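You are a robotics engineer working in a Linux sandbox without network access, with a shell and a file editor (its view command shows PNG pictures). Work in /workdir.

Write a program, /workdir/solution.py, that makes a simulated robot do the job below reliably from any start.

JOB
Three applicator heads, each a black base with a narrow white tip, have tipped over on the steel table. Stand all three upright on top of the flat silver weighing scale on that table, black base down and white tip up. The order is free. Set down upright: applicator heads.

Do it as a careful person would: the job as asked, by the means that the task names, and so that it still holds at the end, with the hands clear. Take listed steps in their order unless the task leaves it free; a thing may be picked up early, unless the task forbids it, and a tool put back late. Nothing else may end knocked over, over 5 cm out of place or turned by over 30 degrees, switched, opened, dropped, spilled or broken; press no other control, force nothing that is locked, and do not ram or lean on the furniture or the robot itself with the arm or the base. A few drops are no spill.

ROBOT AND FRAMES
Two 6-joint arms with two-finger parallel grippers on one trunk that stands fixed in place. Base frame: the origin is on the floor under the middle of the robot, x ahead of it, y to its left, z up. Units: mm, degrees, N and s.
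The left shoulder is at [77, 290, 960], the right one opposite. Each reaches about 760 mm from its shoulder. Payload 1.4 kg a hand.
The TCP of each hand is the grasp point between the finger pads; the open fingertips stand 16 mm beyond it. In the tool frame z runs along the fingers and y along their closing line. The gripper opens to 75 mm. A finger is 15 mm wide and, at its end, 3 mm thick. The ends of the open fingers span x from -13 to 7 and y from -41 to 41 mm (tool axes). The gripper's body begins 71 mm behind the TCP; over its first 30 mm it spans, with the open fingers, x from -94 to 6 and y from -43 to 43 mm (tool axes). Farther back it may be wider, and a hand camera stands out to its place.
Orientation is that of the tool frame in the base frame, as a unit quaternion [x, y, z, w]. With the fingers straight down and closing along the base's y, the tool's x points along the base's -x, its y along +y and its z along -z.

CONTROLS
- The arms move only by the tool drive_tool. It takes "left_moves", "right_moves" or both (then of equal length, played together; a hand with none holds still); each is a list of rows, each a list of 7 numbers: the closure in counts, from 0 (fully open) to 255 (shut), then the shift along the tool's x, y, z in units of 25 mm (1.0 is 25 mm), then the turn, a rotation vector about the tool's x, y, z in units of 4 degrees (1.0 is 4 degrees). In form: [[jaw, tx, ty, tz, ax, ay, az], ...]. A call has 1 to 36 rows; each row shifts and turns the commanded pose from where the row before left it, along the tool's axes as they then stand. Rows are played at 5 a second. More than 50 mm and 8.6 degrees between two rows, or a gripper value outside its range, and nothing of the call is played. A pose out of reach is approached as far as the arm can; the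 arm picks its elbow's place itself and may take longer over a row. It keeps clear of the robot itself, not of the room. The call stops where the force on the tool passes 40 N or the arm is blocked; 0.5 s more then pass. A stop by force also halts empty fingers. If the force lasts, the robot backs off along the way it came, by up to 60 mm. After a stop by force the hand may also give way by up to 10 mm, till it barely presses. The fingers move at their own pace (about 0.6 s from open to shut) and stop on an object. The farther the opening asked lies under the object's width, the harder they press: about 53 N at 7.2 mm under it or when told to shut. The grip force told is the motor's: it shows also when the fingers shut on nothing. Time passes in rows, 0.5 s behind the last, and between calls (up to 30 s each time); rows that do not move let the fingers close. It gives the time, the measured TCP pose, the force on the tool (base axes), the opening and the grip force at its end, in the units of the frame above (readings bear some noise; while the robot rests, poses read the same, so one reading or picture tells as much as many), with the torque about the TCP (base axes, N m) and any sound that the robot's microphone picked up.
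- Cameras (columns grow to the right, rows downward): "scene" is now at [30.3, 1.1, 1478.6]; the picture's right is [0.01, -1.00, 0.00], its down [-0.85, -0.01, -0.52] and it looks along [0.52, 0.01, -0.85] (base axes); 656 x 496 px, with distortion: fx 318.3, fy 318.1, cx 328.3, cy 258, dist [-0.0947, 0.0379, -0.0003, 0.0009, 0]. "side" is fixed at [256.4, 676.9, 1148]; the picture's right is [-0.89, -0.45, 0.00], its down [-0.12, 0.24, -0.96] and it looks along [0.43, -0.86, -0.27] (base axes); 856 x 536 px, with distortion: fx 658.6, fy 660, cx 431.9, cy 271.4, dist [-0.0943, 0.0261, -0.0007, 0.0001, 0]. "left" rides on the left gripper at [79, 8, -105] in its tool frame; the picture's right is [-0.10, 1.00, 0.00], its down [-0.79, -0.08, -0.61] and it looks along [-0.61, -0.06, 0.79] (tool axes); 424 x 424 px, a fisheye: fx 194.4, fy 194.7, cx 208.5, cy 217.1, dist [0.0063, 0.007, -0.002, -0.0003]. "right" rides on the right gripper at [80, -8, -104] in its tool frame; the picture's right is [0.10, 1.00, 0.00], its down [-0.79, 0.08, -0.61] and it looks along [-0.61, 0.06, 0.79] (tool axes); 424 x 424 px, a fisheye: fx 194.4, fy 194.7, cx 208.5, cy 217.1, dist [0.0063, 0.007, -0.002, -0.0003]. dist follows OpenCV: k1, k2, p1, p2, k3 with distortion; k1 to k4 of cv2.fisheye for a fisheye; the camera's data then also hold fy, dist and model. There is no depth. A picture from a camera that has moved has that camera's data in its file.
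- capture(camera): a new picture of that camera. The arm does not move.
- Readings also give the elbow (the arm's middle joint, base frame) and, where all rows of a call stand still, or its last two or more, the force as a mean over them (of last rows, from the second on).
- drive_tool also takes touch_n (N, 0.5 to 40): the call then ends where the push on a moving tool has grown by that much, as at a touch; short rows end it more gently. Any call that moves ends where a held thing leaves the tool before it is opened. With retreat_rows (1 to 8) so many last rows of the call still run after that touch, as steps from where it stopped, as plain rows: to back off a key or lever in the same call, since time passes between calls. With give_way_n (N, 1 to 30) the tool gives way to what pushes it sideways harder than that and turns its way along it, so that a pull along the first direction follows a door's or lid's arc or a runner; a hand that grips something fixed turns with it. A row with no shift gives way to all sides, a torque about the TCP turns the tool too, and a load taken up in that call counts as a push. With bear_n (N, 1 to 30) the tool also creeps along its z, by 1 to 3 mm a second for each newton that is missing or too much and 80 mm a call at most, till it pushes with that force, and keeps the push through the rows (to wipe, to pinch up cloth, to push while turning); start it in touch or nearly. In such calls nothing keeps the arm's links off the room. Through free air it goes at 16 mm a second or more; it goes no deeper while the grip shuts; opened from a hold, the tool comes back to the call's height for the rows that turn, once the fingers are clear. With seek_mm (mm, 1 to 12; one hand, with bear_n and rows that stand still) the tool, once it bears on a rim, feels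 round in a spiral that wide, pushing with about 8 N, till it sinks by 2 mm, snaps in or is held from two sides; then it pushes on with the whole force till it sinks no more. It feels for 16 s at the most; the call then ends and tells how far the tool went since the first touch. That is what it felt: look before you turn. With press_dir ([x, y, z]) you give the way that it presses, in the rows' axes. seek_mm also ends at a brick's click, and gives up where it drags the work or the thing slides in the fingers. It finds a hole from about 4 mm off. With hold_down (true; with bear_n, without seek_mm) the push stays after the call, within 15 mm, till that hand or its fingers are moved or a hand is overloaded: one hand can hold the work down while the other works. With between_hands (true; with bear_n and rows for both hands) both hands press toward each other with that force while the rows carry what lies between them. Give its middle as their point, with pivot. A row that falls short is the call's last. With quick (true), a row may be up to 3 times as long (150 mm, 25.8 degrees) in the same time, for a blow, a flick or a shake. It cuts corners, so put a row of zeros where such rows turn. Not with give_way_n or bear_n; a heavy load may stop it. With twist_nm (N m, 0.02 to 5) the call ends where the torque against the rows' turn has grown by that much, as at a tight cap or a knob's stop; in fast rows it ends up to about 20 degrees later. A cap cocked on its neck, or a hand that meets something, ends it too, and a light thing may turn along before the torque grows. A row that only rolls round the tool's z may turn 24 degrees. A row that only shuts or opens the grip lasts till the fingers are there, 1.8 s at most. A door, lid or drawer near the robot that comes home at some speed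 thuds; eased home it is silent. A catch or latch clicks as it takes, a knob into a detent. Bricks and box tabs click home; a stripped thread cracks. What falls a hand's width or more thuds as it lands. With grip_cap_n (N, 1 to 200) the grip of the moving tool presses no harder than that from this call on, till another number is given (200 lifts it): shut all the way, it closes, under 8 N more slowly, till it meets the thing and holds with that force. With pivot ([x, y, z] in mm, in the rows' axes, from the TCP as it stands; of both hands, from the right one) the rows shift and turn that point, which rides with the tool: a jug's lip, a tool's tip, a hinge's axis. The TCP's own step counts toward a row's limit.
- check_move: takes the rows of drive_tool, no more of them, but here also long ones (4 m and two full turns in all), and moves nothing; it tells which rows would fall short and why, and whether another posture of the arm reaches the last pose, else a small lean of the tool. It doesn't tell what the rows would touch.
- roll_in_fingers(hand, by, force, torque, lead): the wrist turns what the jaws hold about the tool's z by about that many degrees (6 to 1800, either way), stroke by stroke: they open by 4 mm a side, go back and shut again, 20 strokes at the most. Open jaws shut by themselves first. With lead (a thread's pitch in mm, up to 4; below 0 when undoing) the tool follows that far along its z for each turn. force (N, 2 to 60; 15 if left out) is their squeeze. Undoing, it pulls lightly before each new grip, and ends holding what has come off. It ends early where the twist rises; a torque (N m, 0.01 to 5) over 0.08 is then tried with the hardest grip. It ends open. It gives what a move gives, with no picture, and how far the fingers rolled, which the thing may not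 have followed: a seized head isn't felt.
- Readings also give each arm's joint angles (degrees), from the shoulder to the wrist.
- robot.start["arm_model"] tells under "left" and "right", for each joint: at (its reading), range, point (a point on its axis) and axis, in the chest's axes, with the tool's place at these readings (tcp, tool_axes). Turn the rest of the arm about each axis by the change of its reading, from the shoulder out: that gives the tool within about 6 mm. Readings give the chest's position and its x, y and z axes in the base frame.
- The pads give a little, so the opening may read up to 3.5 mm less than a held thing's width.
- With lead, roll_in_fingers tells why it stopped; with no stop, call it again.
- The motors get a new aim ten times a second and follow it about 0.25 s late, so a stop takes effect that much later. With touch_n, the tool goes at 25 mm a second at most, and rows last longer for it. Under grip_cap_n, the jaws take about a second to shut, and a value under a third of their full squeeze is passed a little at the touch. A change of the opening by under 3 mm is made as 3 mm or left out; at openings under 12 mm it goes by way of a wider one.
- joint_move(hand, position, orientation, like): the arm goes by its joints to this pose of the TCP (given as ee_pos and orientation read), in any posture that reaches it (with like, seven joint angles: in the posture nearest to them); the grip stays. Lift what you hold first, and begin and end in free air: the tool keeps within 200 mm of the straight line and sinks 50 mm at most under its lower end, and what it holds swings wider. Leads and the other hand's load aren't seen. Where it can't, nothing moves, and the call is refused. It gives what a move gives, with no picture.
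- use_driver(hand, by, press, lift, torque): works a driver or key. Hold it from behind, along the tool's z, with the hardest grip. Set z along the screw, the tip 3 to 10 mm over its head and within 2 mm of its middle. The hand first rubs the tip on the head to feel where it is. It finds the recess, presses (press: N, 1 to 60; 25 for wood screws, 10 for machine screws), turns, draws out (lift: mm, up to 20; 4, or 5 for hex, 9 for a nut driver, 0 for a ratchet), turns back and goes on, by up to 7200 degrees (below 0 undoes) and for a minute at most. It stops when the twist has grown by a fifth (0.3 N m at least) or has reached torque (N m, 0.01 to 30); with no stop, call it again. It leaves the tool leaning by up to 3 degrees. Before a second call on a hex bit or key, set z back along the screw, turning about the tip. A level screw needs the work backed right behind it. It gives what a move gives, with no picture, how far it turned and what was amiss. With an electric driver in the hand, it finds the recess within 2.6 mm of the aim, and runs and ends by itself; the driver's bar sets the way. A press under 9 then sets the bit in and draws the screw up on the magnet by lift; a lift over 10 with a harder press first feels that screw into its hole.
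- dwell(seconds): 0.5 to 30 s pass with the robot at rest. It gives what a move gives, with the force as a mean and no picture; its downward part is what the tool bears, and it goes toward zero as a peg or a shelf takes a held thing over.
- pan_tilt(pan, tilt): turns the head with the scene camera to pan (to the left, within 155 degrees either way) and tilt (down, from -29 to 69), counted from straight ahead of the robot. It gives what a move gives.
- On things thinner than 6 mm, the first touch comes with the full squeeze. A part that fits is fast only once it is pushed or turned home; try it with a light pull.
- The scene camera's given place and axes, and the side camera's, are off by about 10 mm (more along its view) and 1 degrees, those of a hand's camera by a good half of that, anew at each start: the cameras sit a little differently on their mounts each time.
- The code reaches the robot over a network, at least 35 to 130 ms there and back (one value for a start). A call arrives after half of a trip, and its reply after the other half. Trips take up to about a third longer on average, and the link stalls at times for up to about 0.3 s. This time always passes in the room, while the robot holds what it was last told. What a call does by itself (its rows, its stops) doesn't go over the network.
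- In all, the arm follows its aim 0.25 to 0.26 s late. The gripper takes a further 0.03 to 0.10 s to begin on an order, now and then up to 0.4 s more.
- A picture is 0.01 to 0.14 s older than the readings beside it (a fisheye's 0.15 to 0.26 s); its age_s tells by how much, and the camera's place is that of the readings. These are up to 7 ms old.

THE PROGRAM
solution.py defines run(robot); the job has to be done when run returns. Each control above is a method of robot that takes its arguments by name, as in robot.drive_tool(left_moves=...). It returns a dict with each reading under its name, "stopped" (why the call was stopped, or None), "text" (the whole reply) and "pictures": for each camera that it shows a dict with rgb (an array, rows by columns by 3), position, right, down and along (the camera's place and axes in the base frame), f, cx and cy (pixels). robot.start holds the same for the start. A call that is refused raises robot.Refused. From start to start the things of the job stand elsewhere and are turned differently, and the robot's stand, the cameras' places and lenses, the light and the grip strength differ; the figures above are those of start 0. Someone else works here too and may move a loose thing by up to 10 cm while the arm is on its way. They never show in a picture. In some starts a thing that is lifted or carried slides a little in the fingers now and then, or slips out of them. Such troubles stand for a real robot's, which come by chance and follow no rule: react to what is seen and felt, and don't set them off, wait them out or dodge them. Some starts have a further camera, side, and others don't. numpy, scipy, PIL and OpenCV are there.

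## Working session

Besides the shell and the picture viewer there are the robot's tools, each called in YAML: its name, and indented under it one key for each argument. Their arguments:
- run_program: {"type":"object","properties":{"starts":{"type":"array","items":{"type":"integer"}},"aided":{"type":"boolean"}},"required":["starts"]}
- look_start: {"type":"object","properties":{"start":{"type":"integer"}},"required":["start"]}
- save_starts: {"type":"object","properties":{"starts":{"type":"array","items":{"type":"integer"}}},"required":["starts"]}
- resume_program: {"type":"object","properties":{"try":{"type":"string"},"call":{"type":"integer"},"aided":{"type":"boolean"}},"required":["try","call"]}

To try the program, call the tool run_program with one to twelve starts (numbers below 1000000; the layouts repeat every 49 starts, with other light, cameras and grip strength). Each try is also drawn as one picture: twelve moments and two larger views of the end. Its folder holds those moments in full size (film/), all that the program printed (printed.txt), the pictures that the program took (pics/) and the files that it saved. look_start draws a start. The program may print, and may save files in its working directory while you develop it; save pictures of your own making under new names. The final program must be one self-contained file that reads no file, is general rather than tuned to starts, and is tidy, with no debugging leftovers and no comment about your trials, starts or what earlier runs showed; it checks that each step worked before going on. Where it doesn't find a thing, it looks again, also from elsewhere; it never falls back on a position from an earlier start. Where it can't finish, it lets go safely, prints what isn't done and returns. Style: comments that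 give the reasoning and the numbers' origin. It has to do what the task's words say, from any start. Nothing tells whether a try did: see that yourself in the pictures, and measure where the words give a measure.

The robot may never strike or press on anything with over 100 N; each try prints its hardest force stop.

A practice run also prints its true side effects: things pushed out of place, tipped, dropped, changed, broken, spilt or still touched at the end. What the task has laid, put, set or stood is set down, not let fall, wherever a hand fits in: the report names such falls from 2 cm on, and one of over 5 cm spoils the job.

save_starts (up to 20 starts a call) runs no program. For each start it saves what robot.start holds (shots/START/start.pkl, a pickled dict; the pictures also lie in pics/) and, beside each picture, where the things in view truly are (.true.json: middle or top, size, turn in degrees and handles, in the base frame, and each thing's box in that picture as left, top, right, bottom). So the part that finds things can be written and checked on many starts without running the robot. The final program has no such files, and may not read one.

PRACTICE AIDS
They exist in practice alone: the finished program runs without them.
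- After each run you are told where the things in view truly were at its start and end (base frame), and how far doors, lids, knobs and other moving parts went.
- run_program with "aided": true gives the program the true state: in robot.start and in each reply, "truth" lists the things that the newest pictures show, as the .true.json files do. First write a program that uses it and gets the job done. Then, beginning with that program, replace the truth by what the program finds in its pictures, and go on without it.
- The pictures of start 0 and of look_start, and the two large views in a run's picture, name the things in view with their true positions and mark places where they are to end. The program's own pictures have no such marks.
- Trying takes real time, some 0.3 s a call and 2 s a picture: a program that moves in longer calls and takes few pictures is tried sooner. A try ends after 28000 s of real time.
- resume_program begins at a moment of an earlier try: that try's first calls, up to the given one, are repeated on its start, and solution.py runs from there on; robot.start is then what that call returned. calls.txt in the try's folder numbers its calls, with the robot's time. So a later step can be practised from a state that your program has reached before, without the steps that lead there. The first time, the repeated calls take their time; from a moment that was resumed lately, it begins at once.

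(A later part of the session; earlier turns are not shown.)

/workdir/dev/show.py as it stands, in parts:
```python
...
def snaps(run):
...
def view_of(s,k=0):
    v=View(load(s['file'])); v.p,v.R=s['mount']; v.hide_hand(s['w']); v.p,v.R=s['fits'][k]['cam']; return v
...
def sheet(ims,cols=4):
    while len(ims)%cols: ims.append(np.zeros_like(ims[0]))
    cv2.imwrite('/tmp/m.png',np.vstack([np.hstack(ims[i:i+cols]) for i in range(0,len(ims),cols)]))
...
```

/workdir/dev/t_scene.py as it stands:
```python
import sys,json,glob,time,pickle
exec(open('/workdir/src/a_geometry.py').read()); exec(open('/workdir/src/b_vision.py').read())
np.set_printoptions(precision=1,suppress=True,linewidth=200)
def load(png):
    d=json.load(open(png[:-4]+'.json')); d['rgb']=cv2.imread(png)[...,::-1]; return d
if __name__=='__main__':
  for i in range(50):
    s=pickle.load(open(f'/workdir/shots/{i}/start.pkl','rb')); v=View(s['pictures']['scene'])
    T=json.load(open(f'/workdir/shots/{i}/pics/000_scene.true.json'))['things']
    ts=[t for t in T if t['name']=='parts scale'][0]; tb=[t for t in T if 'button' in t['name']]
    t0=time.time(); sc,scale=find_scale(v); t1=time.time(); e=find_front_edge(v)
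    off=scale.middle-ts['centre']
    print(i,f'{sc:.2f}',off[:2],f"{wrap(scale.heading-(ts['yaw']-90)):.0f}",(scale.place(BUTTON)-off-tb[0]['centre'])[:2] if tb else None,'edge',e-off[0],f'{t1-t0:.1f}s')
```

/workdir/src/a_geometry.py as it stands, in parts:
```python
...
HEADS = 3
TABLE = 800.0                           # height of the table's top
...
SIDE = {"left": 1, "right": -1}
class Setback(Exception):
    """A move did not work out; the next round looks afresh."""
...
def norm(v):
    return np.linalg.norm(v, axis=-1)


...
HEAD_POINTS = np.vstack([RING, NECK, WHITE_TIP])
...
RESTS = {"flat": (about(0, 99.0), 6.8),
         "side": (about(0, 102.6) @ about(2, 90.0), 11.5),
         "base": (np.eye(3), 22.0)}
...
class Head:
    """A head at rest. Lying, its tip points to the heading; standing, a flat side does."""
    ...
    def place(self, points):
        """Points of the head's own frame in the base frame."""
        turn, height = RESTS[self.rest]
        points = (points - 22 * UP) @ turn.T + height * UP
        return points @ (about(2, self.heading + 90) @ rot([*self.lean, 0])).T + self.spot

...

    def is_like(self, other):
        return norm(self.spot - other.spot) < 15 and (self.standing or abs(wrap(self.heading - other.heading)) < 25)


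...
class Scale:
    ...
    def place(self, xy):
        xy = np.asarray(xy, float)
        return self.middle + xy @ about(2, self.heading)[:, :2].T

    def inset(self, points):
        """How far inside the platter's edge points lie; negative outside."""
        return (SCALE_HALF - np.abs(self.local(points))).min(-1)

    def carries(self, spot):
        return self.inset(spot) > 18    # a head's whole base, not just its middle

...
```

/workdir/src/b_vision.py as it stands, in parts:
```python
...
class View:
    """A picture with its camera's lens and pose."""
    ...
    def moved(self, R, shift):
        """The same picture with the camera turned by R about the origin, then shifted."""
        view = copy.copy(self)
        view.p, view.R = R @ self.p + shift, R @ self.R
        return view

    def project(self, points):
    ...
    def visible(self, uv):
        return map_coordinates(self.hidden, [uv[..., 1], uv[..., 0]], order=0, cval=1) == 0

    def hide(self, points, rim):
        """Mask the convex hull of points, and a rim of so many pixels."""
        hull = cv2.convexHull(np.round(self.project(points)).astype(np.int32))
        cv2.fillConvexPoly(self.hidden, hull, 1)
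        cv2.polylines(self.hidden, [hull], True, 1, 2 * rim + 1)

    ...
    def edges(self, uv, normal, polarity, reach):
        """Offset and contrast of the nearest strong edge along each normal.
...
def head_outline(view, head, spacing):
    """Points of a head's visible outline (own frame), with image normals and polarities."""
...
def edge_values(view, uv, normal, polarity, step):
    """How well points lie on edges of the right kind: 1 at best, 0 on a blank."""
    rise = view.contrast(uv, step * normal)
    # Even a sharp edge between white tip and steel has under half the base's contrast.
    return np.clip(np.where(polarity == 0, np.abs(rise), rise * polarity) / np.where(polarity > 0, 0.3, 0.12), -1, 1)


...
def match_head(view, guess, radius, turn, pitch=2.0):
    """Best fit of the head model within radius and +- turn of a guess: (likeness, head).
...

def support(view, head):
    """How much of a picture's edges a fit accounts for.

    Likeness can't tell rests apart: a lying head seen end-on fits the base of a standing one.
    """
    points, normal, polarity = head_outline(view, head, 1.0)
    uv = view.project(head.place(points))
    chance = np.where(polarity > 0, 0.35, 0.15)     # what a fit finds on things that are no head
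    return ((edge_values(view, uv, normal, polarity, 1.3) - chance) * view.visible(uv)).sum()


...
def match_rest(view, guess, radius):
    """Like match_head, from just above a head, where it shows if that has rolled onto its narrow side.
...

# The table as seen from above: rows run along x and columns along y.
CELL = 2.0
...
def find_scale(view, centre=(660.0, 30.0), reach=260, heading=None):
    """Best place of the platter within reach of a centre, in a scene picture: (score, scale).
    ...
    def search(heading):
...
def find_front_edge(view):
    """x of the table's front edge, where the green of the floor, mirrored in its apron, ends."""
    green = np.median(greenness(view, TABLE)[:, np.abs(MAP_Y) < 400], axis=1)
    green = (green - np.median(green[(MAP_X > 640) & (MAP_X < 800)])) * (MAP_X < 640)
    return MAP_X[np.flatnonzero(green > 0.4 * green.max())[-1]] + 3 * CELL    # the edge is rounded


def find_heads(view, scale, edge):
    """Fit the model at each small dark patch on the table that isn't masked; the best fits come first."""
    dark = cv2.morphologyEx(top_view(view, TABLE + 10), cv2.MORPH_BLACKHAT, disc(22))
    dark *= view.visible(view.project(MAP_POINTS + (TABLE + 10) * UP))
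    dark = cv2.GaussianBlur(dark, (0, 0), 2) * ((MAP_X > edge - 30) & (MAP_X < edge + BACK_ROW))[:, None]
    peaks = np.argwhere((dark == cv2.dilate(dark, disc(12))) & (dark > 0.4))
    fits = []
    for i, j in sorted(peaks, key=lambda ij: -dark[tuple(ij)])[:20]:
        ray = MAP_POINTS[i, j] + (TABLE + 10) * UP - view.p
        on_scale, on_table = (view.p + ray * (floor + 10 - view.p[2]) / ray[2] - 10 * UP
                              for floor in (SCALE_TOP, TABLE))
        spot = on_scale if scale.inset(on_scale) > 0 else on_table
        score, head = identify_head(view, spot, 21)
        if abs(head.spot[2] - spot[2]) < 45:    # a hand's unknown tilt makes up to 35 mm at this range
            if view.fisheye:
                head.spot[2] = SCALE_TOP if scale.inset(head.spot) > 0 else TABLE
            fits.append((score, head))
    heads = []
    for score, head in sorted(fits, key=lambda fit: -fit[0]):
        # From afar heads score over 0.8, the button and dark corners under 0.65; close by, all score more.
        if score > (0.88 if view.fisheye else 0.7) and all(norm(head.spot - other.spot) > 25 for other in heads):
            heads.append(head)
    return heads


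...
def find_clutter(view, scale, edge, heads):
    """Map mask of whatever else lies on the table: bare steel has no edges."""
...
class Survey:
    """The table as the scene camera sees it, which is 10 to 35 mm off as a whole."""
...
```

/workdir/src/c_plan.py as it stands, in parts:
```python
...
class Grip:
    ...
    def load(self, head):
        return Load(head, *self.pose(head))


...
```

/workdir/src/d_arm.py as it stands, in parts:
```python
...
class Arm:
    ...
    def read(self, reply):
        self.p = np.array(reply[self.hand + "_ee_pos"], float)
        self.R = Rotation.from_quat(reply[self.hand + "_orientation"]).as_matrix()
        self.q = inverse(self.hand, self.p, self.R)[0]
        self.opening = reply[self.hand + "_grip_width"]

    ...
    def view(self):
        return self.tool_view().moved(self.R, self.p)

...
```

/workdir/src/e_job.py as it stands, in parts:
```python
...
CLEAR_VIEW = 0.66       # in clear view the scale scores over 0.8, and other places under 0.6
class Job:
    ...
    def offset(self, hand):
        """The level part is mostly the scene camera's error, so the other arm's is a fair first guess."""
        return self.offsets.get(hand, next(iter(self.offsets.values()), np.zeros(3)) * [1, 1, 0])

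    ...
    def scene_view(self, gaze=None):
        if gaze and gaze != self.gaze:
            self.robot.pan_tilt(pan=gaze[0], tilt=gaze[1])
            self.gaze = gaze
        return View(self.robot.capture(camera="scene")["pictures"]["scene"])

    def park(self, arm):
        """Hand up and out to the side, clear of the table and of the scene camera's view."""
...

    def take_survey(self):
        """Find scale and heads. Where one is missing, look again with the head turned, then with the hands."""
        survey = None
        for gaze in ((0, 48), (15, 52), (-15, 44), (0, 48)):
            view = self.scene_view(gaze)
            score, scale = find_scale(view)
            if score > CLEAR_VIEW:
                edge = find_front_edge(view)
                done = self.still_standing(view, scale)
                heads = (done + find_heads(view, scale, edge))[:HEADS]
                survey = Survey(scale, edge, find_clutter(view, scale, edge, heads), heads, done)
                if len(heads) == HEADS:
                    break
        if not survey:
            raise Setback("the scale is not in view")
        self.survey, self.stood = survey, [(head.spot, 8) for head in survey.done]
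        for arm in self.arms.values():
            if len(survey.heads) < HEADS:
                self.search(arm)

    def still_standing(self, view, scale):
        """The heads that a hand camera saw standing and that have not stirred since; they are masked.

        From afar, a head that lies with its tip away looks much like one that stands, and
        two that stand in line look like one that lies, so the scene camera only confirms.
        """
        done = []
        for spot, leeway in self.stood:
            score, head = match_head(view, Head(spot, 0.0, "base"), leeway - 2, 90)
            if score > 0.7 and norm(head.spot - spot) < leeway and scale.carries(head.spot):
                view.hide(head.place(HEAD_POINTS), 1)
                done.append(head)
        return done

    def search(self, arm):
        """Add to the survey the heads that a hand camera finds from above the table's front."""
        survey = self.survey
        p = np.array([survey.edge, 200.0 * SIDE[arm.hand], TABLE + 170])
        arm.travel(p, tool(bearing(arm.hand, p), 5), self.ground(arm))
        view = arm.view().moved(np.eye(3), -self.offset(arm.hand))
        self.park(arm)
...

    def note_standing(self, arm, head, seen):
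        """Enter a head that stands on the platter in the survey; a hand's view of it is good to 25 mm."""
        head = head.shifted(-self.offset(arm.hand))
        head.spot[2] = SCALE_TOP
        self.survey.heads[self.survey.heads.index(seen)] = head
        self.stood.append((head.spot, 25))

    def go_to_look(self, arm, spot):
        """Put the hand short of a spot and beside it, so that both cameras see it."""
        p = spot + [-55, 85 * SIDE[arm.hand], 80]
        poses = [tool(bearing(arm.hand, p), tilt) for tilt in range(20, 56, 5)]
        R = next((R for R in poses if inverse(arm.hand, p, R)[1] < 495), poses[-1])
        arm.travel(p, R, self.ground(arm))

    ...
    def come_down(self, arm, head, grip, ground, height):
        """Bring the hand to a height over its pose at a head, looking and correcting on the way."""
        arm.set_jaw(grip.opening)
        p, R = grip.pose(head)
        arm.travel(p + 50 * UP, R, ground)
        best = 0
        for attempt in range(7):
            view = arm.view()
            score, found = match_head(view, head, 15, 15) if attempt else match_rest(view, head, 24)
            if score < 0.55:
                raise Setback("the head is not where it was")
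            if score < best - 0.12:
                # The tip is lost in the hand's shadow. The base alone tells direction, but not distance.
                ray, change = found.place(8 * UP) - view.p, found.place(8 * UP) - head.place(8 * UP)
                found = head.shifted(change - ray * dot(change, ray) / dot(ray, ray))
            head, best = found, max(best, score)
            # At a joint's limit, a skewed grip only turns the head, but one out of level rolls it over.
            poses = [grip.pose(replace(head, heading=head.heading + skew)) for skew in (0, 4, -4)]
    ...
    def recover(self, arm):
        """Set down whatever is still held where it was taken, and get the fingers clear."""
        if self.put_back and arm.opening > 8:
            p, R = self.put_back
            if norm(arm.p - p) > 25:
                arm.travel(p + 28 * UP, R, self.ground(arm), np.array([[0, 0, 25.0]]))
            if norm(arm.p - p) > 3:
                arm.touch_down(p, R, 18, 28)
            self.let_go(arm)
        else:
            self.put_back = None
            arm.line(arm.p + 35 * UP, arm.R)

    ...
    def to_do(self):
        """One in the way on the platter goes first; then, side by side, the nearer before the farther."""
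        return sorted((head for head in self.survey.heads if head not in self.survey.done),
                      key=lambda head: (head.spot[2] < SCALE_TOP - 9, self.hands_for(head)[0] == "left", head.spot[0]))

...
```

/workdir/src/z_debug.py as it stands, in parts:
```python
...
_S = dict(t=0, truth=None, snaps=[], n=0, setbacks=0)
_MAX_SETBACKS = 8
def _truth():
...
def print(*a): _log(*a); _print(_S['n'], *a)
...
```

```bash
cd /workdir/dev; cat > inset.py <<'EOF'
from show import *
import re
allv=[]
for pat in sys.argv[1:]:
  for d in sorted(glob.glob('/workdir/runs/'+pat+'*')):
    L=open(d+'/log.txt').read().split('\n')
    sv=[i for i,l in enumerate(L) if '] SURVEY' in l]
    if not sv: continue
    i=sv[-1]
    sl=[l for l in L[:i] if 'scale ()' in l][-1]
    m=re.search(r'\[\s*([-\d.]+)\s+([-\d.]+)\s*\] (-?\d+)$',sl); sc=Scale(np.array([float(m[1]),float(m[2]),818]),float(m[3]))
    hs=[(np.array(list(map(float,x.split()))),float(h)) for x,h in re.findall(r"'\[([^\]]*)\] h(-?\d+) STANDING DONE",L[i])]
    plan=[re.search(r'inset(-?\d+)',L[max(j for j in range(k) if ' spot ' in L[j])])[1] for k,l in enumerate(L) if 'STANDING d' in l and any('touch' in x for x in L[max(0,k-5):k]) and any(' spot ' in x for x in L[:k])]
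    f=sorted((f for f in os.listdir(d+'/pics') if f.endswith('scene.png')),key=lambda f:int(f.split('_')[0]))[-1]
    v=View(load(d+'/pics/'+f)); scs=[]
    for p,h in hs:
        s,hh=match_head(v,Head(p,0.,'base'),6,90); scs.append(round(float(s),2)); v.hide(hh.place(HEAD_POINTS),1)
    offs=re.findall(r'inspected (\w).*offset \[(.*)\]',"\n".join(L)); o={k:x for k,x in offs}
    print(os.path.basename(d),'plan',plan,'seen',[round(float(sc.inset(p))) for p,h in hs],scs,o)
EOF
python3 inset.py 016 017 018 019
```

```text
016_start50001 plan ['50', '50', '50'] seen [55, 55, 37] [0.9, 0.9, 0.92] {'r': ' -2.9  11.8 -11. ', 'l': '-13.6   9.2   0.9'}
016_start50008 plan ['60', '40', '50'] seen [63, 46, 54] [0.9, 0.86, 0.86] {'r': ' 6.8 -4.  -3.6', 'l': ' -5.8 -16.3  -5.9'}
016_start50015 plan ['50', '60', '50'] seen [53, 50, 54] [0.96, 0.93, 0.92] {'r': ' 2.2  1.8 -0.5', 'l': ' -0.5  -8.9 -12.9'}
016_start50022 plan ['60', '30', '60'] seen [58, 27, 50] [0.88, 0.83, 0.88] {'r': '15.3 30.2 -2.6', 'l': '14.3 32.7  4.8'}
016_start50029 plan ['50', '50', '50'] seen [57, 60, 58] [0.92, 0.92, 0.9] {'r': '-5.1 -1.1  0. ', 'l': '  0.8 -19.1 -10.4'}
016_start50036 plan ['50', '50', '40'] seen [57, 55, 43] [0.88, 0.9, 0.83] {'r': '-8.5  8.2 -4.1', 'l': ' -7.7  -7.5 -14.7'}
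016_start50043 plan ['50', '40', '50'] seen [61, 43, 45] [0.96, 0.89, 0.91] {'r': '-14.9   5.5  -5.6', 'l': '-15.2  -4.1  -1.5'}
016_start60012 plan ['70', '50', '50'] seen [69, 52, 52] [0.93, 0.88, 0.86] {'r': '33.7  1.8 -2.2', 'l': '32.5 -0.  -3.3'}
016_start60025 plan ['70', '50', '40'] seen [66, 51, 46] [0.92, 0.92, 0.86] {'r': '11.5 12.8 -0.4', 'l': ' 20.2   4.5 -12.1'}
016_start60038 plan ['50', '60', '50'] seen [55, 51, 37] [0.93, 0.92, 0.88] {'r': ' -9.3   1.3 -13.7', 'l': ' 0.5 -9.5  3.1'}
016_start60051 plan ['80', '50', '50'] seen [75, 55, 48] [0.94, 0.96, 0.91] {'r': ' -6.8   6.5 -14.7', 'l': '-18.    1.7   6.3'}
016_start60064 plan ['60', '50', '50'] seen [53, 57, 55] [0.87, 0.86, 0.85] {'r': '-8.7  6.  -4.7', 'l': ' -7.2  -9.6 -12.8'}
017_start70001 plan ['60', '50', '50'] seen [62, 50, 55] [0.94, 0.92, 0.9] {'r': '-20.3   2.3   0.3', 'l': '-20.  -10.   -1.1'}
017_start70123 plan ['60', '40', '50'] seen [66, 44, 46] [0.93, 0.91, 0.93] {'r': '20.2 -8.  -5.7', 'l': ' 18.1 -21.1   6.6'}
017_start70246 plan ['80', '50', '50'] seen [84, 46, 44] [0.94, 0.89, 0.86] {'r': '15.2 13.6 -1.2', 'l': ' 8.6 22.8 -1.3'}
017_start70369 plan ['60', '60', '50'] seen [52, 66, 53] [0.91, 0.86, 0.87] {'r': '-11.9  29.2   2.4', 'l': '-14.9   8.8  -4.9'}
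017_start70492 plan ['60', '50', '40'] seen [54, 57, 43] [0.91, 0.89, 0.85] {'r': ' 8.2 17.6 -7.1', 'l': ' 19.8   9.5 -14.3'}
017_start70615 plan ['70', '50', '50'] seen [66, 54, 55] [0.92, 0.88, 0.88] {'r': ' 0.4 -7.5 -8.4', 'l': ' -5.9 -17.1 -10.9'}
017_start70738 plan ['60', '50', '60'] seen [57, 55, 56] [0.76, 0.86, 0.84] {'r': '21.3 -4.1  2.4', 'l': ' -0.1 -21.9  -4.9'}
017_start70861 plan ['50', '60', '50'] seen [57, 65, 46] [0.89, 0.91, 0.79] {'r': ' 6.6  5.5 -8.2', 'l': '  2.7  -1.6 -13.8'}
017_start70984 plan ['50', '60', '50'] seen [48, 69, 45] [0.83, 0.89, 0.85] {'r': '23.7 21.2 15.1', 'l': '15.1 12.6 -5.8'}
017_start71107 plan ['60', '40', '50'] seen [60, 41, 44] [0.88, 0.9, 0.85] {'r': ' 21.4 -11.    2.6', 'l': '24.2 -8.9 -8.3'}
017_start71230 plan ['80', '50', '50'] seen [76, 52, 60] [0.95, 0.9, 0.87] {'r': '-18.3  18.6  -5.2', 'l': '-12.6  -0.   -5.8'}
017_start71353 plan ['50', '50', '50'] seen [55, 44, 55] [0.92, 0.91, 0.73] {'r': '  6.3 -31.    2. ', 'l': '  6.1 -30.2 -19. '}
018_start104729 plan ['60', '50', '50'] seen [58, 52, 49] [0.95, 0.93, 0.88] {'r': '-5.5  2.9 -1.9', 'l': '-4.  -5.5  3.7'}
018_start118903 plan ['70', '50', '50'] seen [67, 52, 59] [0.94, 0.87, 0.88] {'r': '-10.3  12.5  -0.8', 'l': '-5.1 -0.7 -1.6'}
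018_start131071 plan ['60', '50', '50'] seen [56, 58, 53] [0.93, 0.91, 0.86] {'r': '-4.  13.2  7. ', 'l': '-10.5  -4.4 -14.9'}
018_start149993 plan ['50', '40', '50'] seen [52, 45, 37] [0.93, 0.94, 0.87] {'r': ' 30.4 -20.1  -8.6', 'l': ' 34.8 -18.4   3.1'}
018_start163841 plan ['50', '50', '50'] seen [52, 54, 49] [0.89, 0.86, 0.9] {'r': ' 6.7 12.3 -2.7', 'l': '-7.3  6.1 -2.3'}
018_start177147 plan ['60', '50', '60'] seen [71, 42, 50] [0.91, 0.91, 0.85] {'r': ' -0.6   8.1 -22.2', 'l': '-0.  15.2 -6.2'}
018_start191919 plan ['60', '50', '50'] seen [51, 58, 60] [0.92, 0.93, 0.89] {'r': '14.2 -1.8 -1.1', 'l': ' 22.  -17.4 -13.6'}
018_start202021 plan ['60', '50', '40'] seen [59, 51, 38] [0.87, 0.9, 0.87] {'r': '30.7 18.1 -6.4', 'l': ' 15.1  10.6 -11.8'}
018_start217645 plan ['80', '50', '50'] seen [79, 53, 50] [0.92, 0.91, 0.88] {'r': ' 9.6 -2.9 -4.9', 'l': '  1.5 -12.1  -3.4'}
018_start233333 plan ['80', '60', '50'] seen [82, 57, 50] [0.92, 0.91, 0.86] {'r': ' 3.  10.5  3.2', 'l': ' 7.3  6.7 -3.1'}
018_start248832 plan ['60', '50', '50'] seen [54, 42, 50] [0.93, 0.86, 0.86] {'r': '10.6  7.  -3.6', 'l': '17.3  2.9 -2.6'}
018_start262147 plan ['50', '50', '50'] seen [53, 56, 56] [0.88, 0.89, 0.88] {'r': '-12.1  25.    2.2', 'l': '-14.4  13.2  -2.3'}
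019_start177147 plan [] seen [] [] {'r': '  7.2  15.  -24.2', 'l': ' 7.2 15.  -0. '}
019_start248832 plan ['60', '50', '50'] seen [56, 56, 48] [0.93, 0.88, 0.88] {'r': '10.9  7.  -3.8', 'l': '16.4  5.1 -0.7'}
019_start50022 plan ['70', '50', '60'] seen [66, 50, 49] [0.79, 0.86, 0.91] {'r': '18.5 29.5 -6.5', 'l': '15.1 36.7  4.2'}
```

```bash
cd /workdir/dev; cat > t18.py <<'EOF'
# side against flat / base on every identify view
from show import *
for pat in sys.argv[1:]:
  for d in sorted(glob.glob('/workdir/runs/'+pat+'*')):
    run=os.path.basename(d); S=snaps(run)
    for n,s in S.items():
        F=s['fits']
        if len(F)==2 and F[0]['guess'][2]=='flat' and F[1]['guess'][2]=='base':
            v=view_of(s); a,b=(support(v,Head(*f['head'])) for f in F)
            sc,h=match_head(v,Head(F[0]['guess'][0],0.,'side'),24,180); c=support(v,h)
            print(run,n,'base' if b>a else 'flat',f"{a:.0f} {b:.0f} {c:.0f} ratio {c/max(a,b):.2f} other {min(a,b)/max(a,b):.2f}",flush=True)
EOF
(python3 t18.py 016 017_start700 017_start701 017_start702 017_start703 017_start704 017_start706 > /tmp/a.txt 2>&1 &); python3 t18.py 017_start707 017_start708 017_start709 017_start71 018 019 > /tmp/b.txt 2>&1; sleep 30; cat /tmp/a.txt /tmp/b.txt | grep ratio | wc -l; for k in flat base; do cat /tmp/a.txt /tmp/b.txt | grep " $k " | sort -k8 -n -r | head -14; echo; done
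```

```text
413
019_start177147 99 flat 62 41 80 ratio 1.28 other 0.66
019_start177147 67 flat 59 22 73 ratio 1.26 other 0.37
019_start177147 123 flat 63 37 78 ratio 1.24 other 0.59
019_start177147 113 flat 61 26 73 ratio 1.20 other 0.42
019_start50022 66 flat 77 27 77 ratio 1.00 other 0.35
019_start50022 288 flat 85 28 83 ratio 0.97 other 0.32
019_start248832 155 flat 83 28 79 ratio 0.96 other 0.34
016_start60038 143 flat 87 26 84 ratio 0.96 other 0.30
016_start50015 93 flat 80 28 76 ratio 0.96 other 0.35
018_start248832 257 flat 78 26 73 ratio 0.95 other 0.34
018_start177147 275 flat 81 30 77 ratio 0.95 other 0.37
018_start163841 145 flat 85 30 81 ratio 0.95 other 0.36
018_start104729 149 flat 85 29 81 ratio 0.95 other 0.34
016_start60051 189 flat 85 28 81 ratio 0.95 other 0.33

019_start177147 141 base 35 39 60 ratio 1.53 other 0.89
019_start177147 165 base 39 40 60 ratio 1.52 other 0.98
019_start177147 149 base 39 39 59 ratio 1.51 other 0.98
019_start177147 133 base 38 40 57 ratio 1.43 other 0.94
018_start217645 121 base 52 83 56 ratio 0.67 other 0.62
017_start70369 119 base 50 91 52 ratio 0.57 other 0.54
018_start233333 121 base 48 100 53 ratio 0.53 other 0.48
016_start60038 116 base 70 101 53 ratio 0.53 other 0.70
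018_start248832 230 base 58 96 48 ratio 0.50 other 0.61
018_start217645 174 base 71 98 49 ratio 0.50 other 0.72
018_start177147 298 base 60 85 39 ratio 0.46 other 0.71
017_start70984 168 base 55 94 43 ratio 0.46 other 0.58
017_start70001 150 base 68 95 43 ratio 0.45 other 0.72
017_start71230 194 base 69 86 37 ratio 0.43 other 0.80
```

```bash
cd /workdir; python3 - <<'EOF'
def sub(path, old, new):
    s = open(path).read()
    assert s.count(old) == 1, (path, old)
    open(path, 'w').write(s.replace(old, new))
s = open('src/b_vision.py').read()
a = s.index('def support(view, head):'); b = s.index('# The table as seen from above')
s = s[:a] + '''def best_rest(view, guesses, radius, turn):
    """Of guesses that rest in different ways, the fit that accounts for most of the picture's edges.

    Likeness alone won't do: a lying head seen end-on fits the base of a standing one.
    """
    def support(fit):
        points, normal, polarity = head_outline(view, fit[1], 1.0)
        uv = view.project(fit[1].place(points))
        chance = np.where(polarity > 0, 0.35, 0.15)     # what a fit finds on things that are no head
        total = ((edge_values(view, uv, normal, polarity, 1.3) - chance) * view.visible(uv)).sum()
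        # A flat head can fit the narrow side about as well; one that lies so fits it a fifth better.
        return total / (1.1 if fit[1].rest == "side" else 1)

    return max((match_head(view, guess, radius, min(turn, 90) if guess.standing else turn) for guess in guesses),
               key=support)


def identify_head(view, spot, radius):
    """The head near a spot, however it rests: (likeness, head). From afar the two ways to lie look alike."""
    rests = RESTS if view.fisheye else ("flat", "base")
    return best_rest(view, [Head(spot, 0.0, rest) for rest in rests], radius, 180)


''' + s[b:]
open('src/b_vision.py', 'w').write(s)
sub('src/e_job.py', """            score, found = match_head(view, head, 15, 15) if attempt else match_rest(view, head, 24)
""", """            rests = [head.rest] if attempt or head.standing else ["flat", "side"]   # plainest from above
            score, found = best_rest(view, [replace(head, rest=rest) for rest in rests], 15 if attempt else 24, 15)
""")
EOF
cd dev; cat > t19.py <<'EOF'
# find_heads on inspect views, against the survey
from show import *
import re
for pat in sys.argv[1:]:
  for d in sorted(glob.glob('/workdir/runs/'+pat+'*')):
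    run=os.path.basename(d); S=snaps(run); L=open(d+'/log.txt').read().split('\n'); cnt=0
    for i,l in enumerate(L):
        m=re.search(r'inspected (\w+).*offset \[(.*)\]',l)
        if not m: continue
        cnt+=1
        if cnt not in (2,4,5): continue
        n=max(k for k in S if k<=int(l[1:4])); off=np.array(list(map(float,m[2].split())))
        sv=[x for x in L[:i] if '] SURVEY' in x][-1]; edge=float(re.search(r'edge ([\d.]+)',sv)[1])
        hs=[(np.array(list(map(float,x.split()))),bool(st)) for x,st in re.findall(r"'\[([^\]]*)\] h-?\d+( STANDING)?",sv)]
        q=re.search(r'\[\s*([-\d.]+)\s+([-\d.]+)\s*\] (-?\d+)$',[x for x in L[:i] if 'scale ()' in x][-1]); sc=Scale(np.array([float(q[1]),float(q[2]),818]),float(q[3]))
        v=view_of(S[n]).moved(np.eye(3),-off); t0=time.time(); F=find_heads(v,sc,edge); t0=time.time()-t0
        out=[]
        for p,st in hs:
            e=min([(norm(f.spot-p),f.standing) for f in F],default=(999,0))
            out.append(f"r{norm(p-v.p):.0f}{'S'*st}:"+(f"{e[0]:.0f}{'S'*e[1]}" if e[0]<90 else '-'))
        ph=[f.spot for f in F if min(norm(f.spot-p) for p,_ in hs)>90]
        print(run,n,*out,ph or '',f'{t0:.0f}s',flush=True)
EOF
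(python3 t19.py 018_start1 > /tmp/a.txt 2>&1 &); python3 t19.py 018_start2 017_start71 > /tmp/b.txt 2>&1; sleep 15; cat /tmp/a.txt /tmp/b.txt
```

```text
018_start104729 30 r367:- r252:- r516:-  4s
018_start104729 71 r413S:10S r533:- r248:0 [array([723. , 341.5, 800. ])] 5s
018_start104729 94 r397S:9S r515:- r247:-  5s
018_start118903 29 r251:0 r367:- r507:-  4s
018_start118903 73 r395S:5S r518:- r253:0 [array([698.1, 325.2, 800. ])] 5s
018_start118903 101 r299S:- r334S:- r240:0  4s
018_start131071 30 r524:- r358:- r257:-  4s
018_start131071 74 r391S:5S r545:- r259:0 [array([679. , 374.5, 800. ])] 4s
018_start131071 98 r379S:6S r530:- r257:-  4s
018_start149993 29 r239:- r349:- r482:-  4s
018_start149993 70 r389S:8S r245:1 r504:-  4s
018_start149993 99 r377S:- r351S:- r254:0  4s
018_start163841 29 r257:- r376:- r517:-  3s
018_start163841 70 r410S:3S r519:- r253:-  4s
018_start163841 93 r418S:42 r257:- r517:-  4s
018_start177147 18 r246:0 r362:- r514:-  7s
018_start177147 54 r536:- r403:- r257:-  7s
018_start177147 77 r235:1 r362:23 r534:-  9s
018_start191919 29 r400:- r540:- r249:- [array([697.9, 329.9, 800. ])] 3s
018_start191919 70 r390S:10S r250:0 r527:-  5s
018_start191919 92 r439S:13S r573:- r246:0  4s
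018_start202021 30 r385:- r529:- r263:1  3s
018_start202021 71 r394S:6S r256:0 r534:-  5s
018_start202021 94 r436S:2S r576:- r269:0 [array([658.5, 351. , 800. ])] 7s
018_start217645 29 r362:- r516:- r260:0  4s
018_start217645 73 r382S:7S r532:- r253:0  4s
018_start217645 96 r367S:8S r260:0 r517:-  4s
018_start233333 30 r253:0 r344:- r504:- [array([700. , 289.8, 800. ])] 5s
018_start233333 73 r401S:14S r538:- r252:0 [array([715.7, 314.7, 800. ])] 5s
018_start233333 96 r369S:12S r250:0 r505:- [array([702.9, 294.2, 800. ])] 5s
018_start248832 29 r524:- r250:- r381:-  4s
018_start248832 75 r403S:- r537:- r253:0  5s
018_start248832 98 r389S:7S r524:- r251:- [array([709.3, 394.6, 800. ])] 4s
018_start262147 29 r238:- r374:- r522:-  4s
018_start262147 73 r361S:4S r236:0 r528:-  4s
018_start262147 97 r373S:- r232:- r518:-  4s
017_start71107 29 r380:- r241:0 r507:-  4s
017_start71107 74 r352S:10S r242:0 r491:72  4s
017_start71107 97 r381S:11S r241:0 r510:61  5s
017_start71230 29 r261:2 r399:- r545:- [array([694.5, 378.7, 800. ])] 4s
017_start71230 73 r416S:14S r258:0 r546:- [array([835.7, 319.3, 800. ])] 6s
017_start71230 99 r444S:16S r577:- r251:0  4s
017_start71353 28 r505:- r252:- r359:-  4s
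017_start71353 68 r392S:7S r523:- r247:-  4s
017_start71353 95 r441S:8S r566:- r238:0  5s
```

```bash
cd /workdir/dev; cat > t20.py <<'EOF'
from show import *
import re
ims=[]
_id=identify_head; FITS=[]
def identify_head(view,spot,radius):
    r=_id(view,spot,radius); FITS.append((r[0],copy.deepcopy(r[1]),spot)); return r
import t_scene; t_scene.identify_head=identify_head
for run,ns in (('018_start104729',[30,71]),('018_start233333',[30,96]),('018_start191919',[29]),('017_start71230',[29,73]),('018_start163841',[93]),('018_start118903',[101])):
    d='/workdir/runs/'+run; S=snaps(run); L=open(d+'/log.txt').read().split('\n')
    for n in ns:
        i,l=[(i,l) for i,l in enumerate(L) if 'inspected' in l and int(l[1:4])>=n][0]
        m=re.search(r'inspected (\w+).*offset \[(.*)\]',l); off=np.array(list(map(float,m[2].split())))
        sv=[x for x in L[:i] if '] SURVEY' in x][-1]; edge=float(re.search(r'edge ([\d.]+)',sv)[1])
        q=re.search(r'\[\s*([-\d.]+)\s+([-\d.]+)\s*\] (-?\d+)$',[x for x in L[:i] if 'scale ()' in x][-1]); sc=Scale(np.array([float(q[1]),float(q[2]),818]),float(q[3]))
        v=view_of(S[n]).moved(np.eye(3),-off); FITS.clear(); find_heads(v,sc,edge)
        img=np.ascontiguousarray(v.rgb[...,::-1])
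        for s,h,sp in FITS:
            if s>0.65:
                u=v.project(h.spot).astype(int); cv2.circle(img,tuple(u.tolist()),9,(0,0,255),1); cv2.putText(img,f"{s:.2f} {h.spot[2]-sp[2]:.0f}",tuple((u+[8,-8]).tolist()),0,0.4,(0,255,255))
        ims.append(img)
sheet(ims,3)
EOF
python3 t20.py
```

```text
(no output)
```

View /tmp/m.png

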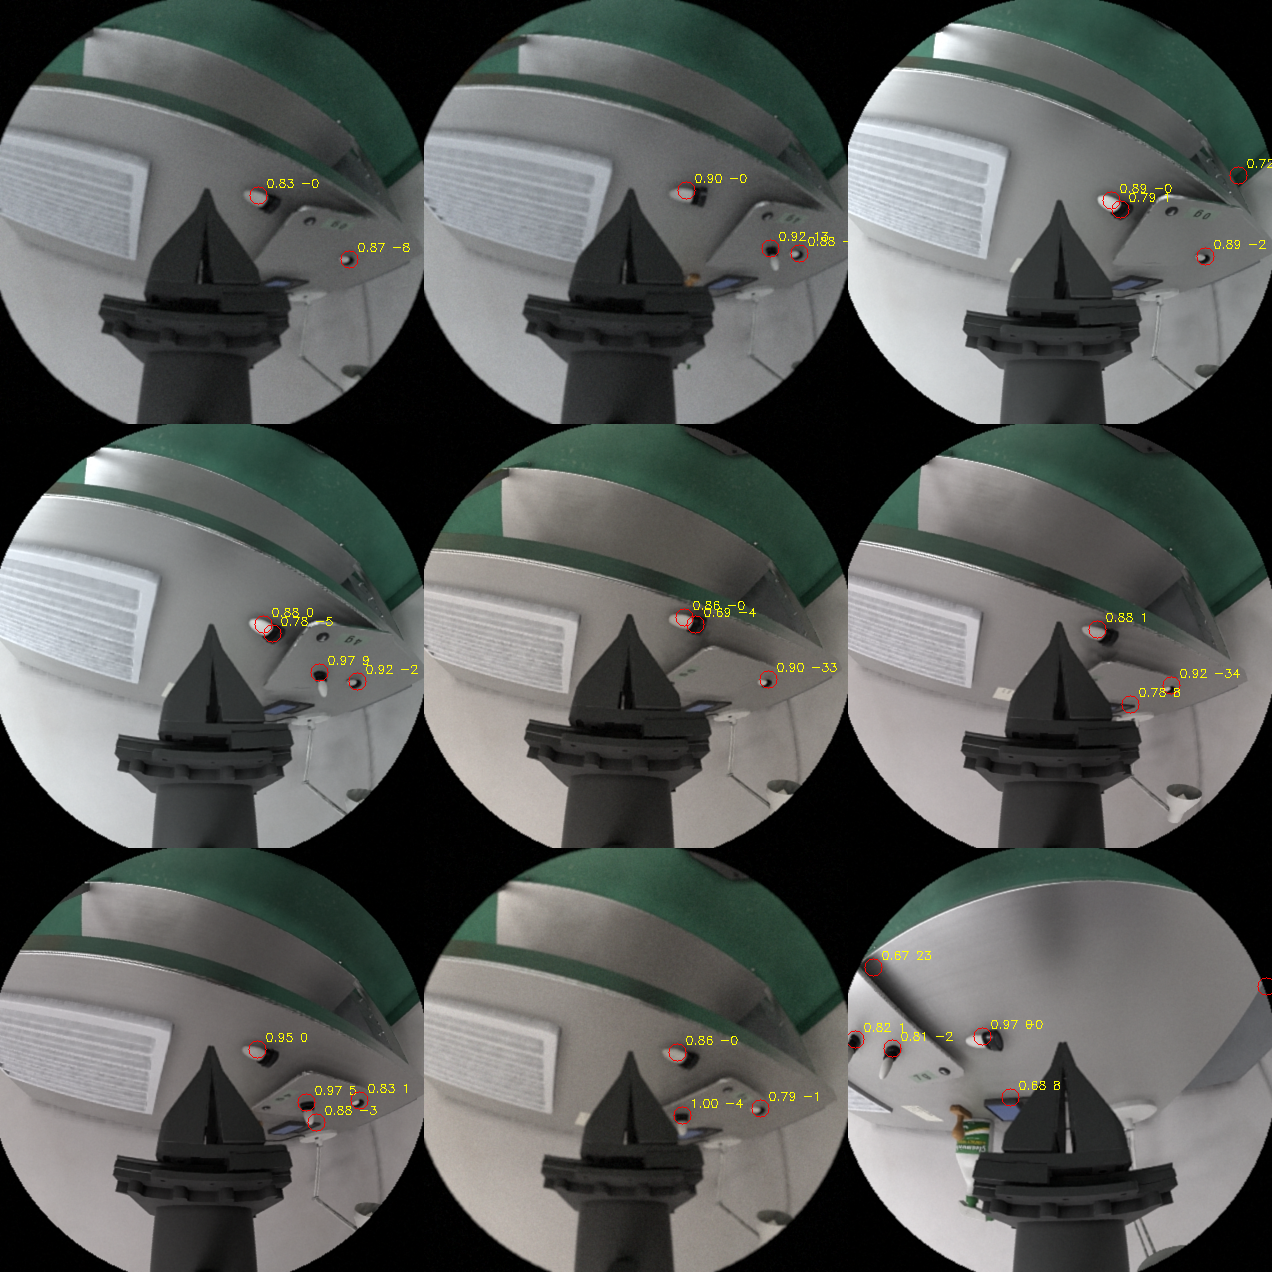

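```bash
cd /workdir; python3 - <<'EOF'
def sub(path, old, new):
    s = open(path).read()
    assert s.count(old) == 1, (path, old)
    open(path, 'w').write(s.replace(old, new))
s = open('src/e_job.py').read()
a = s.index('    def take_survey(self):'); b = s.index('    def note_standing(')
s = s[:a] + '''    def take_survey(self):
        """Find scale and heads. Where one is missing, look again with the head turned, at last with the hands."""
        survey = None
        for gaze in ((0, 48), (15, 52), (-15, 44), (0, 48)):
            view = self.scene_view(gaze)
            score, scale = find_scale(view)
            if score > CLEAR_VIEW:
                edge = find_front_edge(view)
                heads, stood = self.heads_in(view, scale, edge)
                done = [head for head in stood if scale.carries(head.spot)]
                survey = Survey(scale, edge, find_clutter(view, scale, edge, heads), heads, done)
                if len(heads) == HEADS:
                    break
        if not survey:
            raise Setback("the scale is not in view")
        self.survey, self.stood = survey, [(head.spot, 8) for head in stood]
        for arm in self.arms.values():
            if len(survey.heads) < HEADS and not self.to_do():
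                self.search(arm)

    def heads_in(self, view, scale, edge):
        """All heads in a scene picture, and those that a hand camera saw standing and that haven't stirred.

        From afar, a head that lies with its tip away looks much like one that stands, and
        two that stand in line look like one that lies, so the scene camera only confirms.
        """
        clear, faint = [], []
        for spot, leeway in self.stood:
            score, head = match_head(view, Head(spot, 0.0, "base"), leeway - 2, 90)
            if score > 0.7 and norm(head.spot - spot) < leeway:
                view.hide(head.place(HEAD_POINTS), 1)
                clear.append(head)
            elif score > 0.5 and norm(head.spot - spot) < leeway:
                faint.append(head)
        # One by the rim, or seen edge-on, shows only faintly. It counts unless something fits better.
        heads = clear + find_heads(view, scale, edge)
        heads = (heads + [head for head in faint if head.is_apart(heads, 30)])[:HEADS]
        return heads, [head for head in clear + faint if head in heads]

    def search(self, arm):
        """Add to the survey what a hand camera finds from two places over the table's front."""
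        survey = self.survey
        for y in (30, 170):
            self.go_to_look(arm, np.array([survey.edge + 110, y * SIDE[arm.hand], TABLE + 35]))
            view = arm.view().moved(np.eye(3), -self.offset(arm.hand))
            for head in find_heads(view, survey.scale, survey.edge):
                near = norm(head.spot - view.p) < 400       # beyond that its distance is a guess
                if near and len(survey.heads) < HEADS and head.is_apart(survey.heads, 45):
                    survey.heads.append(head)
        self.park(arm)

''' + s[b:]
open('src/e_job.py', 'w').write(s)
sub('src/a_geometry.py', '''    def is_like(self, other):''', '''    def is_apart(self, others, distance):
        return all(norm(self.spot - other.spot) > distance for other in others)

    def is_like(self, other):''')
sub('src/b_vision.py', """        # From afar heads score over 0.8, the button and dark corners under 0.65; close by, all score more.
        if score > (0.88 if view.fisheye else 0.7) and all(norm(head.spot - other.spot) > 25 for other in heads):
""", """        # Heads score over 0.8; the button and dark corners under 0.65, or close by up to 0.78.
        if score > (0.78 if view.fisheye else 0.7) and head.is_apart(heads, 25):
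""")
sub('src/e_job.py', "if self.put_back and arm.opening > 8:", "if self.put_back and arm.opening > 2:")
sub('src/z_debug.py', "_MAX_SETBACKS = 8", "_MAX_SETBACKS = 12")
EOF
src/build.sh; cat dev/z_dist.py
```

```text
# ---- emulated troubles
_rng = np.random.default_rng(int(__import__('time').time()))
_H = dict(survey=0, down=0, stand=0, follow=0, blind=False)
_MAX_SETBACKS = 10
_fh = find_heads
def find_heads(view, scale, edge):
    hs = _fh(view, scale, edge)
    if not view.fisheye and _H['survey'] < 4 and 'H5' in _ON:
        _H['survey'] += 1; hs = sorted(hs, key=lambda h: h.spot[1])[:-1]
    return hs
_cd = Job.come_down
def come_down(s, arm, head, *a):
    _H['down'] += 1
    if _H['down'] == 1 and 'H3' in _ON:
        head = head.shifted(55 * level(_rng.uniform(150, 270))); _log('HOOK head belief moved', head.spot)
    return _cd(s, arm, head, *a)
Job.come_down = come_down
_st = Job.stand
def stand(s, *a):
    _H['stand'] += 1; _H['follow'] = 0; _H['in'] = True; _H['last'] = len(s.survey.done) == 2
    try: return _st(s, *a)
    finally: _H['in'] = False
Job.stand = stand
_fs = Job.follow_scale
def follow_scale(s, view):
    if not _H.get('in'): return _fs(s, view)
    _H['follow'] += 1
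    if _H['stand'] == 2 and 'H2' in _ON:
        if _H['follow'] == 1:
            sc = s.survey.scale; s.survey.scale = Scale(np.r_[s.survey.edge + 95, -150, SCALE_TOP], 90.); _log('HOOK blind, scale belief', s.survey.scale)
        return True
    r = _fs(s, view)
    if _H['stand'] == 1 and _H['follow'] == 1 and 'H1' in _ON:
        sc = s.survey.scale; s.survey.scale = Scale(sc.middle + _rng.uniform(50, 100) * level(_rng.choice([-90, 90, 45, -45])), sc.heading + _rng.uniform(-10, 10)); _log('HOOK scale belief', s.survey.scale)
    return r
Job.follow_scale = follow_scale
_lg = Job.let_go
def let_go(s, arm):
    if _H.get('in') and _H['last'] and 'H4' in _ON and not _H.get('toppled'):
        _H['toppled'] = True; _log('HOOK topple')
        arm.line(arm.p + 6 * UP, arm.R @ about(1, 22))
    return _lg(s, arm)
Job.let_go = let_go
```

resume_program:
  try: "019_start177147"
  call: 64

```text
start 177147: the program ran to its end; ended at 602 s after 234 calls; force stops 0; side effects: head is still touched; picture: runs/021_start177147/film.png
truly, at the start (base frame, mm): applicator head middle [650.0, -132.0, 807.0], turned 0.0 degrees; parts scale middle [713.0, 31.0, 809.0], turned 8.0 degrees; applicator head middle [680.0, 188.0, 807.0], turned 0.0 degrees; applicator head middle [750.0, -132.0, 807.0], turned 0.0 degrees
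truly, at the end (base frame, mm): applicator head middle [694.0, -47.0, 840.0], turned 104.0 degrees; parts scale middle [713.0, 31.0, 809.0], turned 8.0 degrees; applicator head middle [289.0, 410.0, 964.0], turned 13.0 degrees; applicator head middle [652.0, 26.0, 840.0], turned 109.0 degrees
truly, parts that move: parts scale tare button slides from 0 (shut) to 2 (open) mm: -0 at the start, -0 to -0 on the way, -0 at the end; spray bottle trigger turns from 0 (shut) to 20 (open) degrees: -0 at the start, -0 to -0 on the way, -0 at the end; inspection lamp switch slides from 0 (shut) to 2 (open) mm: -0 at the start, -0 to -0 on the way, -0 at the end
30 Setback: the fingers do not get into place.
69 Setback: the head has been moved.
132 Setback: the head is not where it was.
215 Setback: the left arm stopped: stopped in row 1 (left hand): the held thing left the tool; the commanded pose is now the measured one.
234 Not done: 1 of the 3 heads could not be stood upright on the scale.
```

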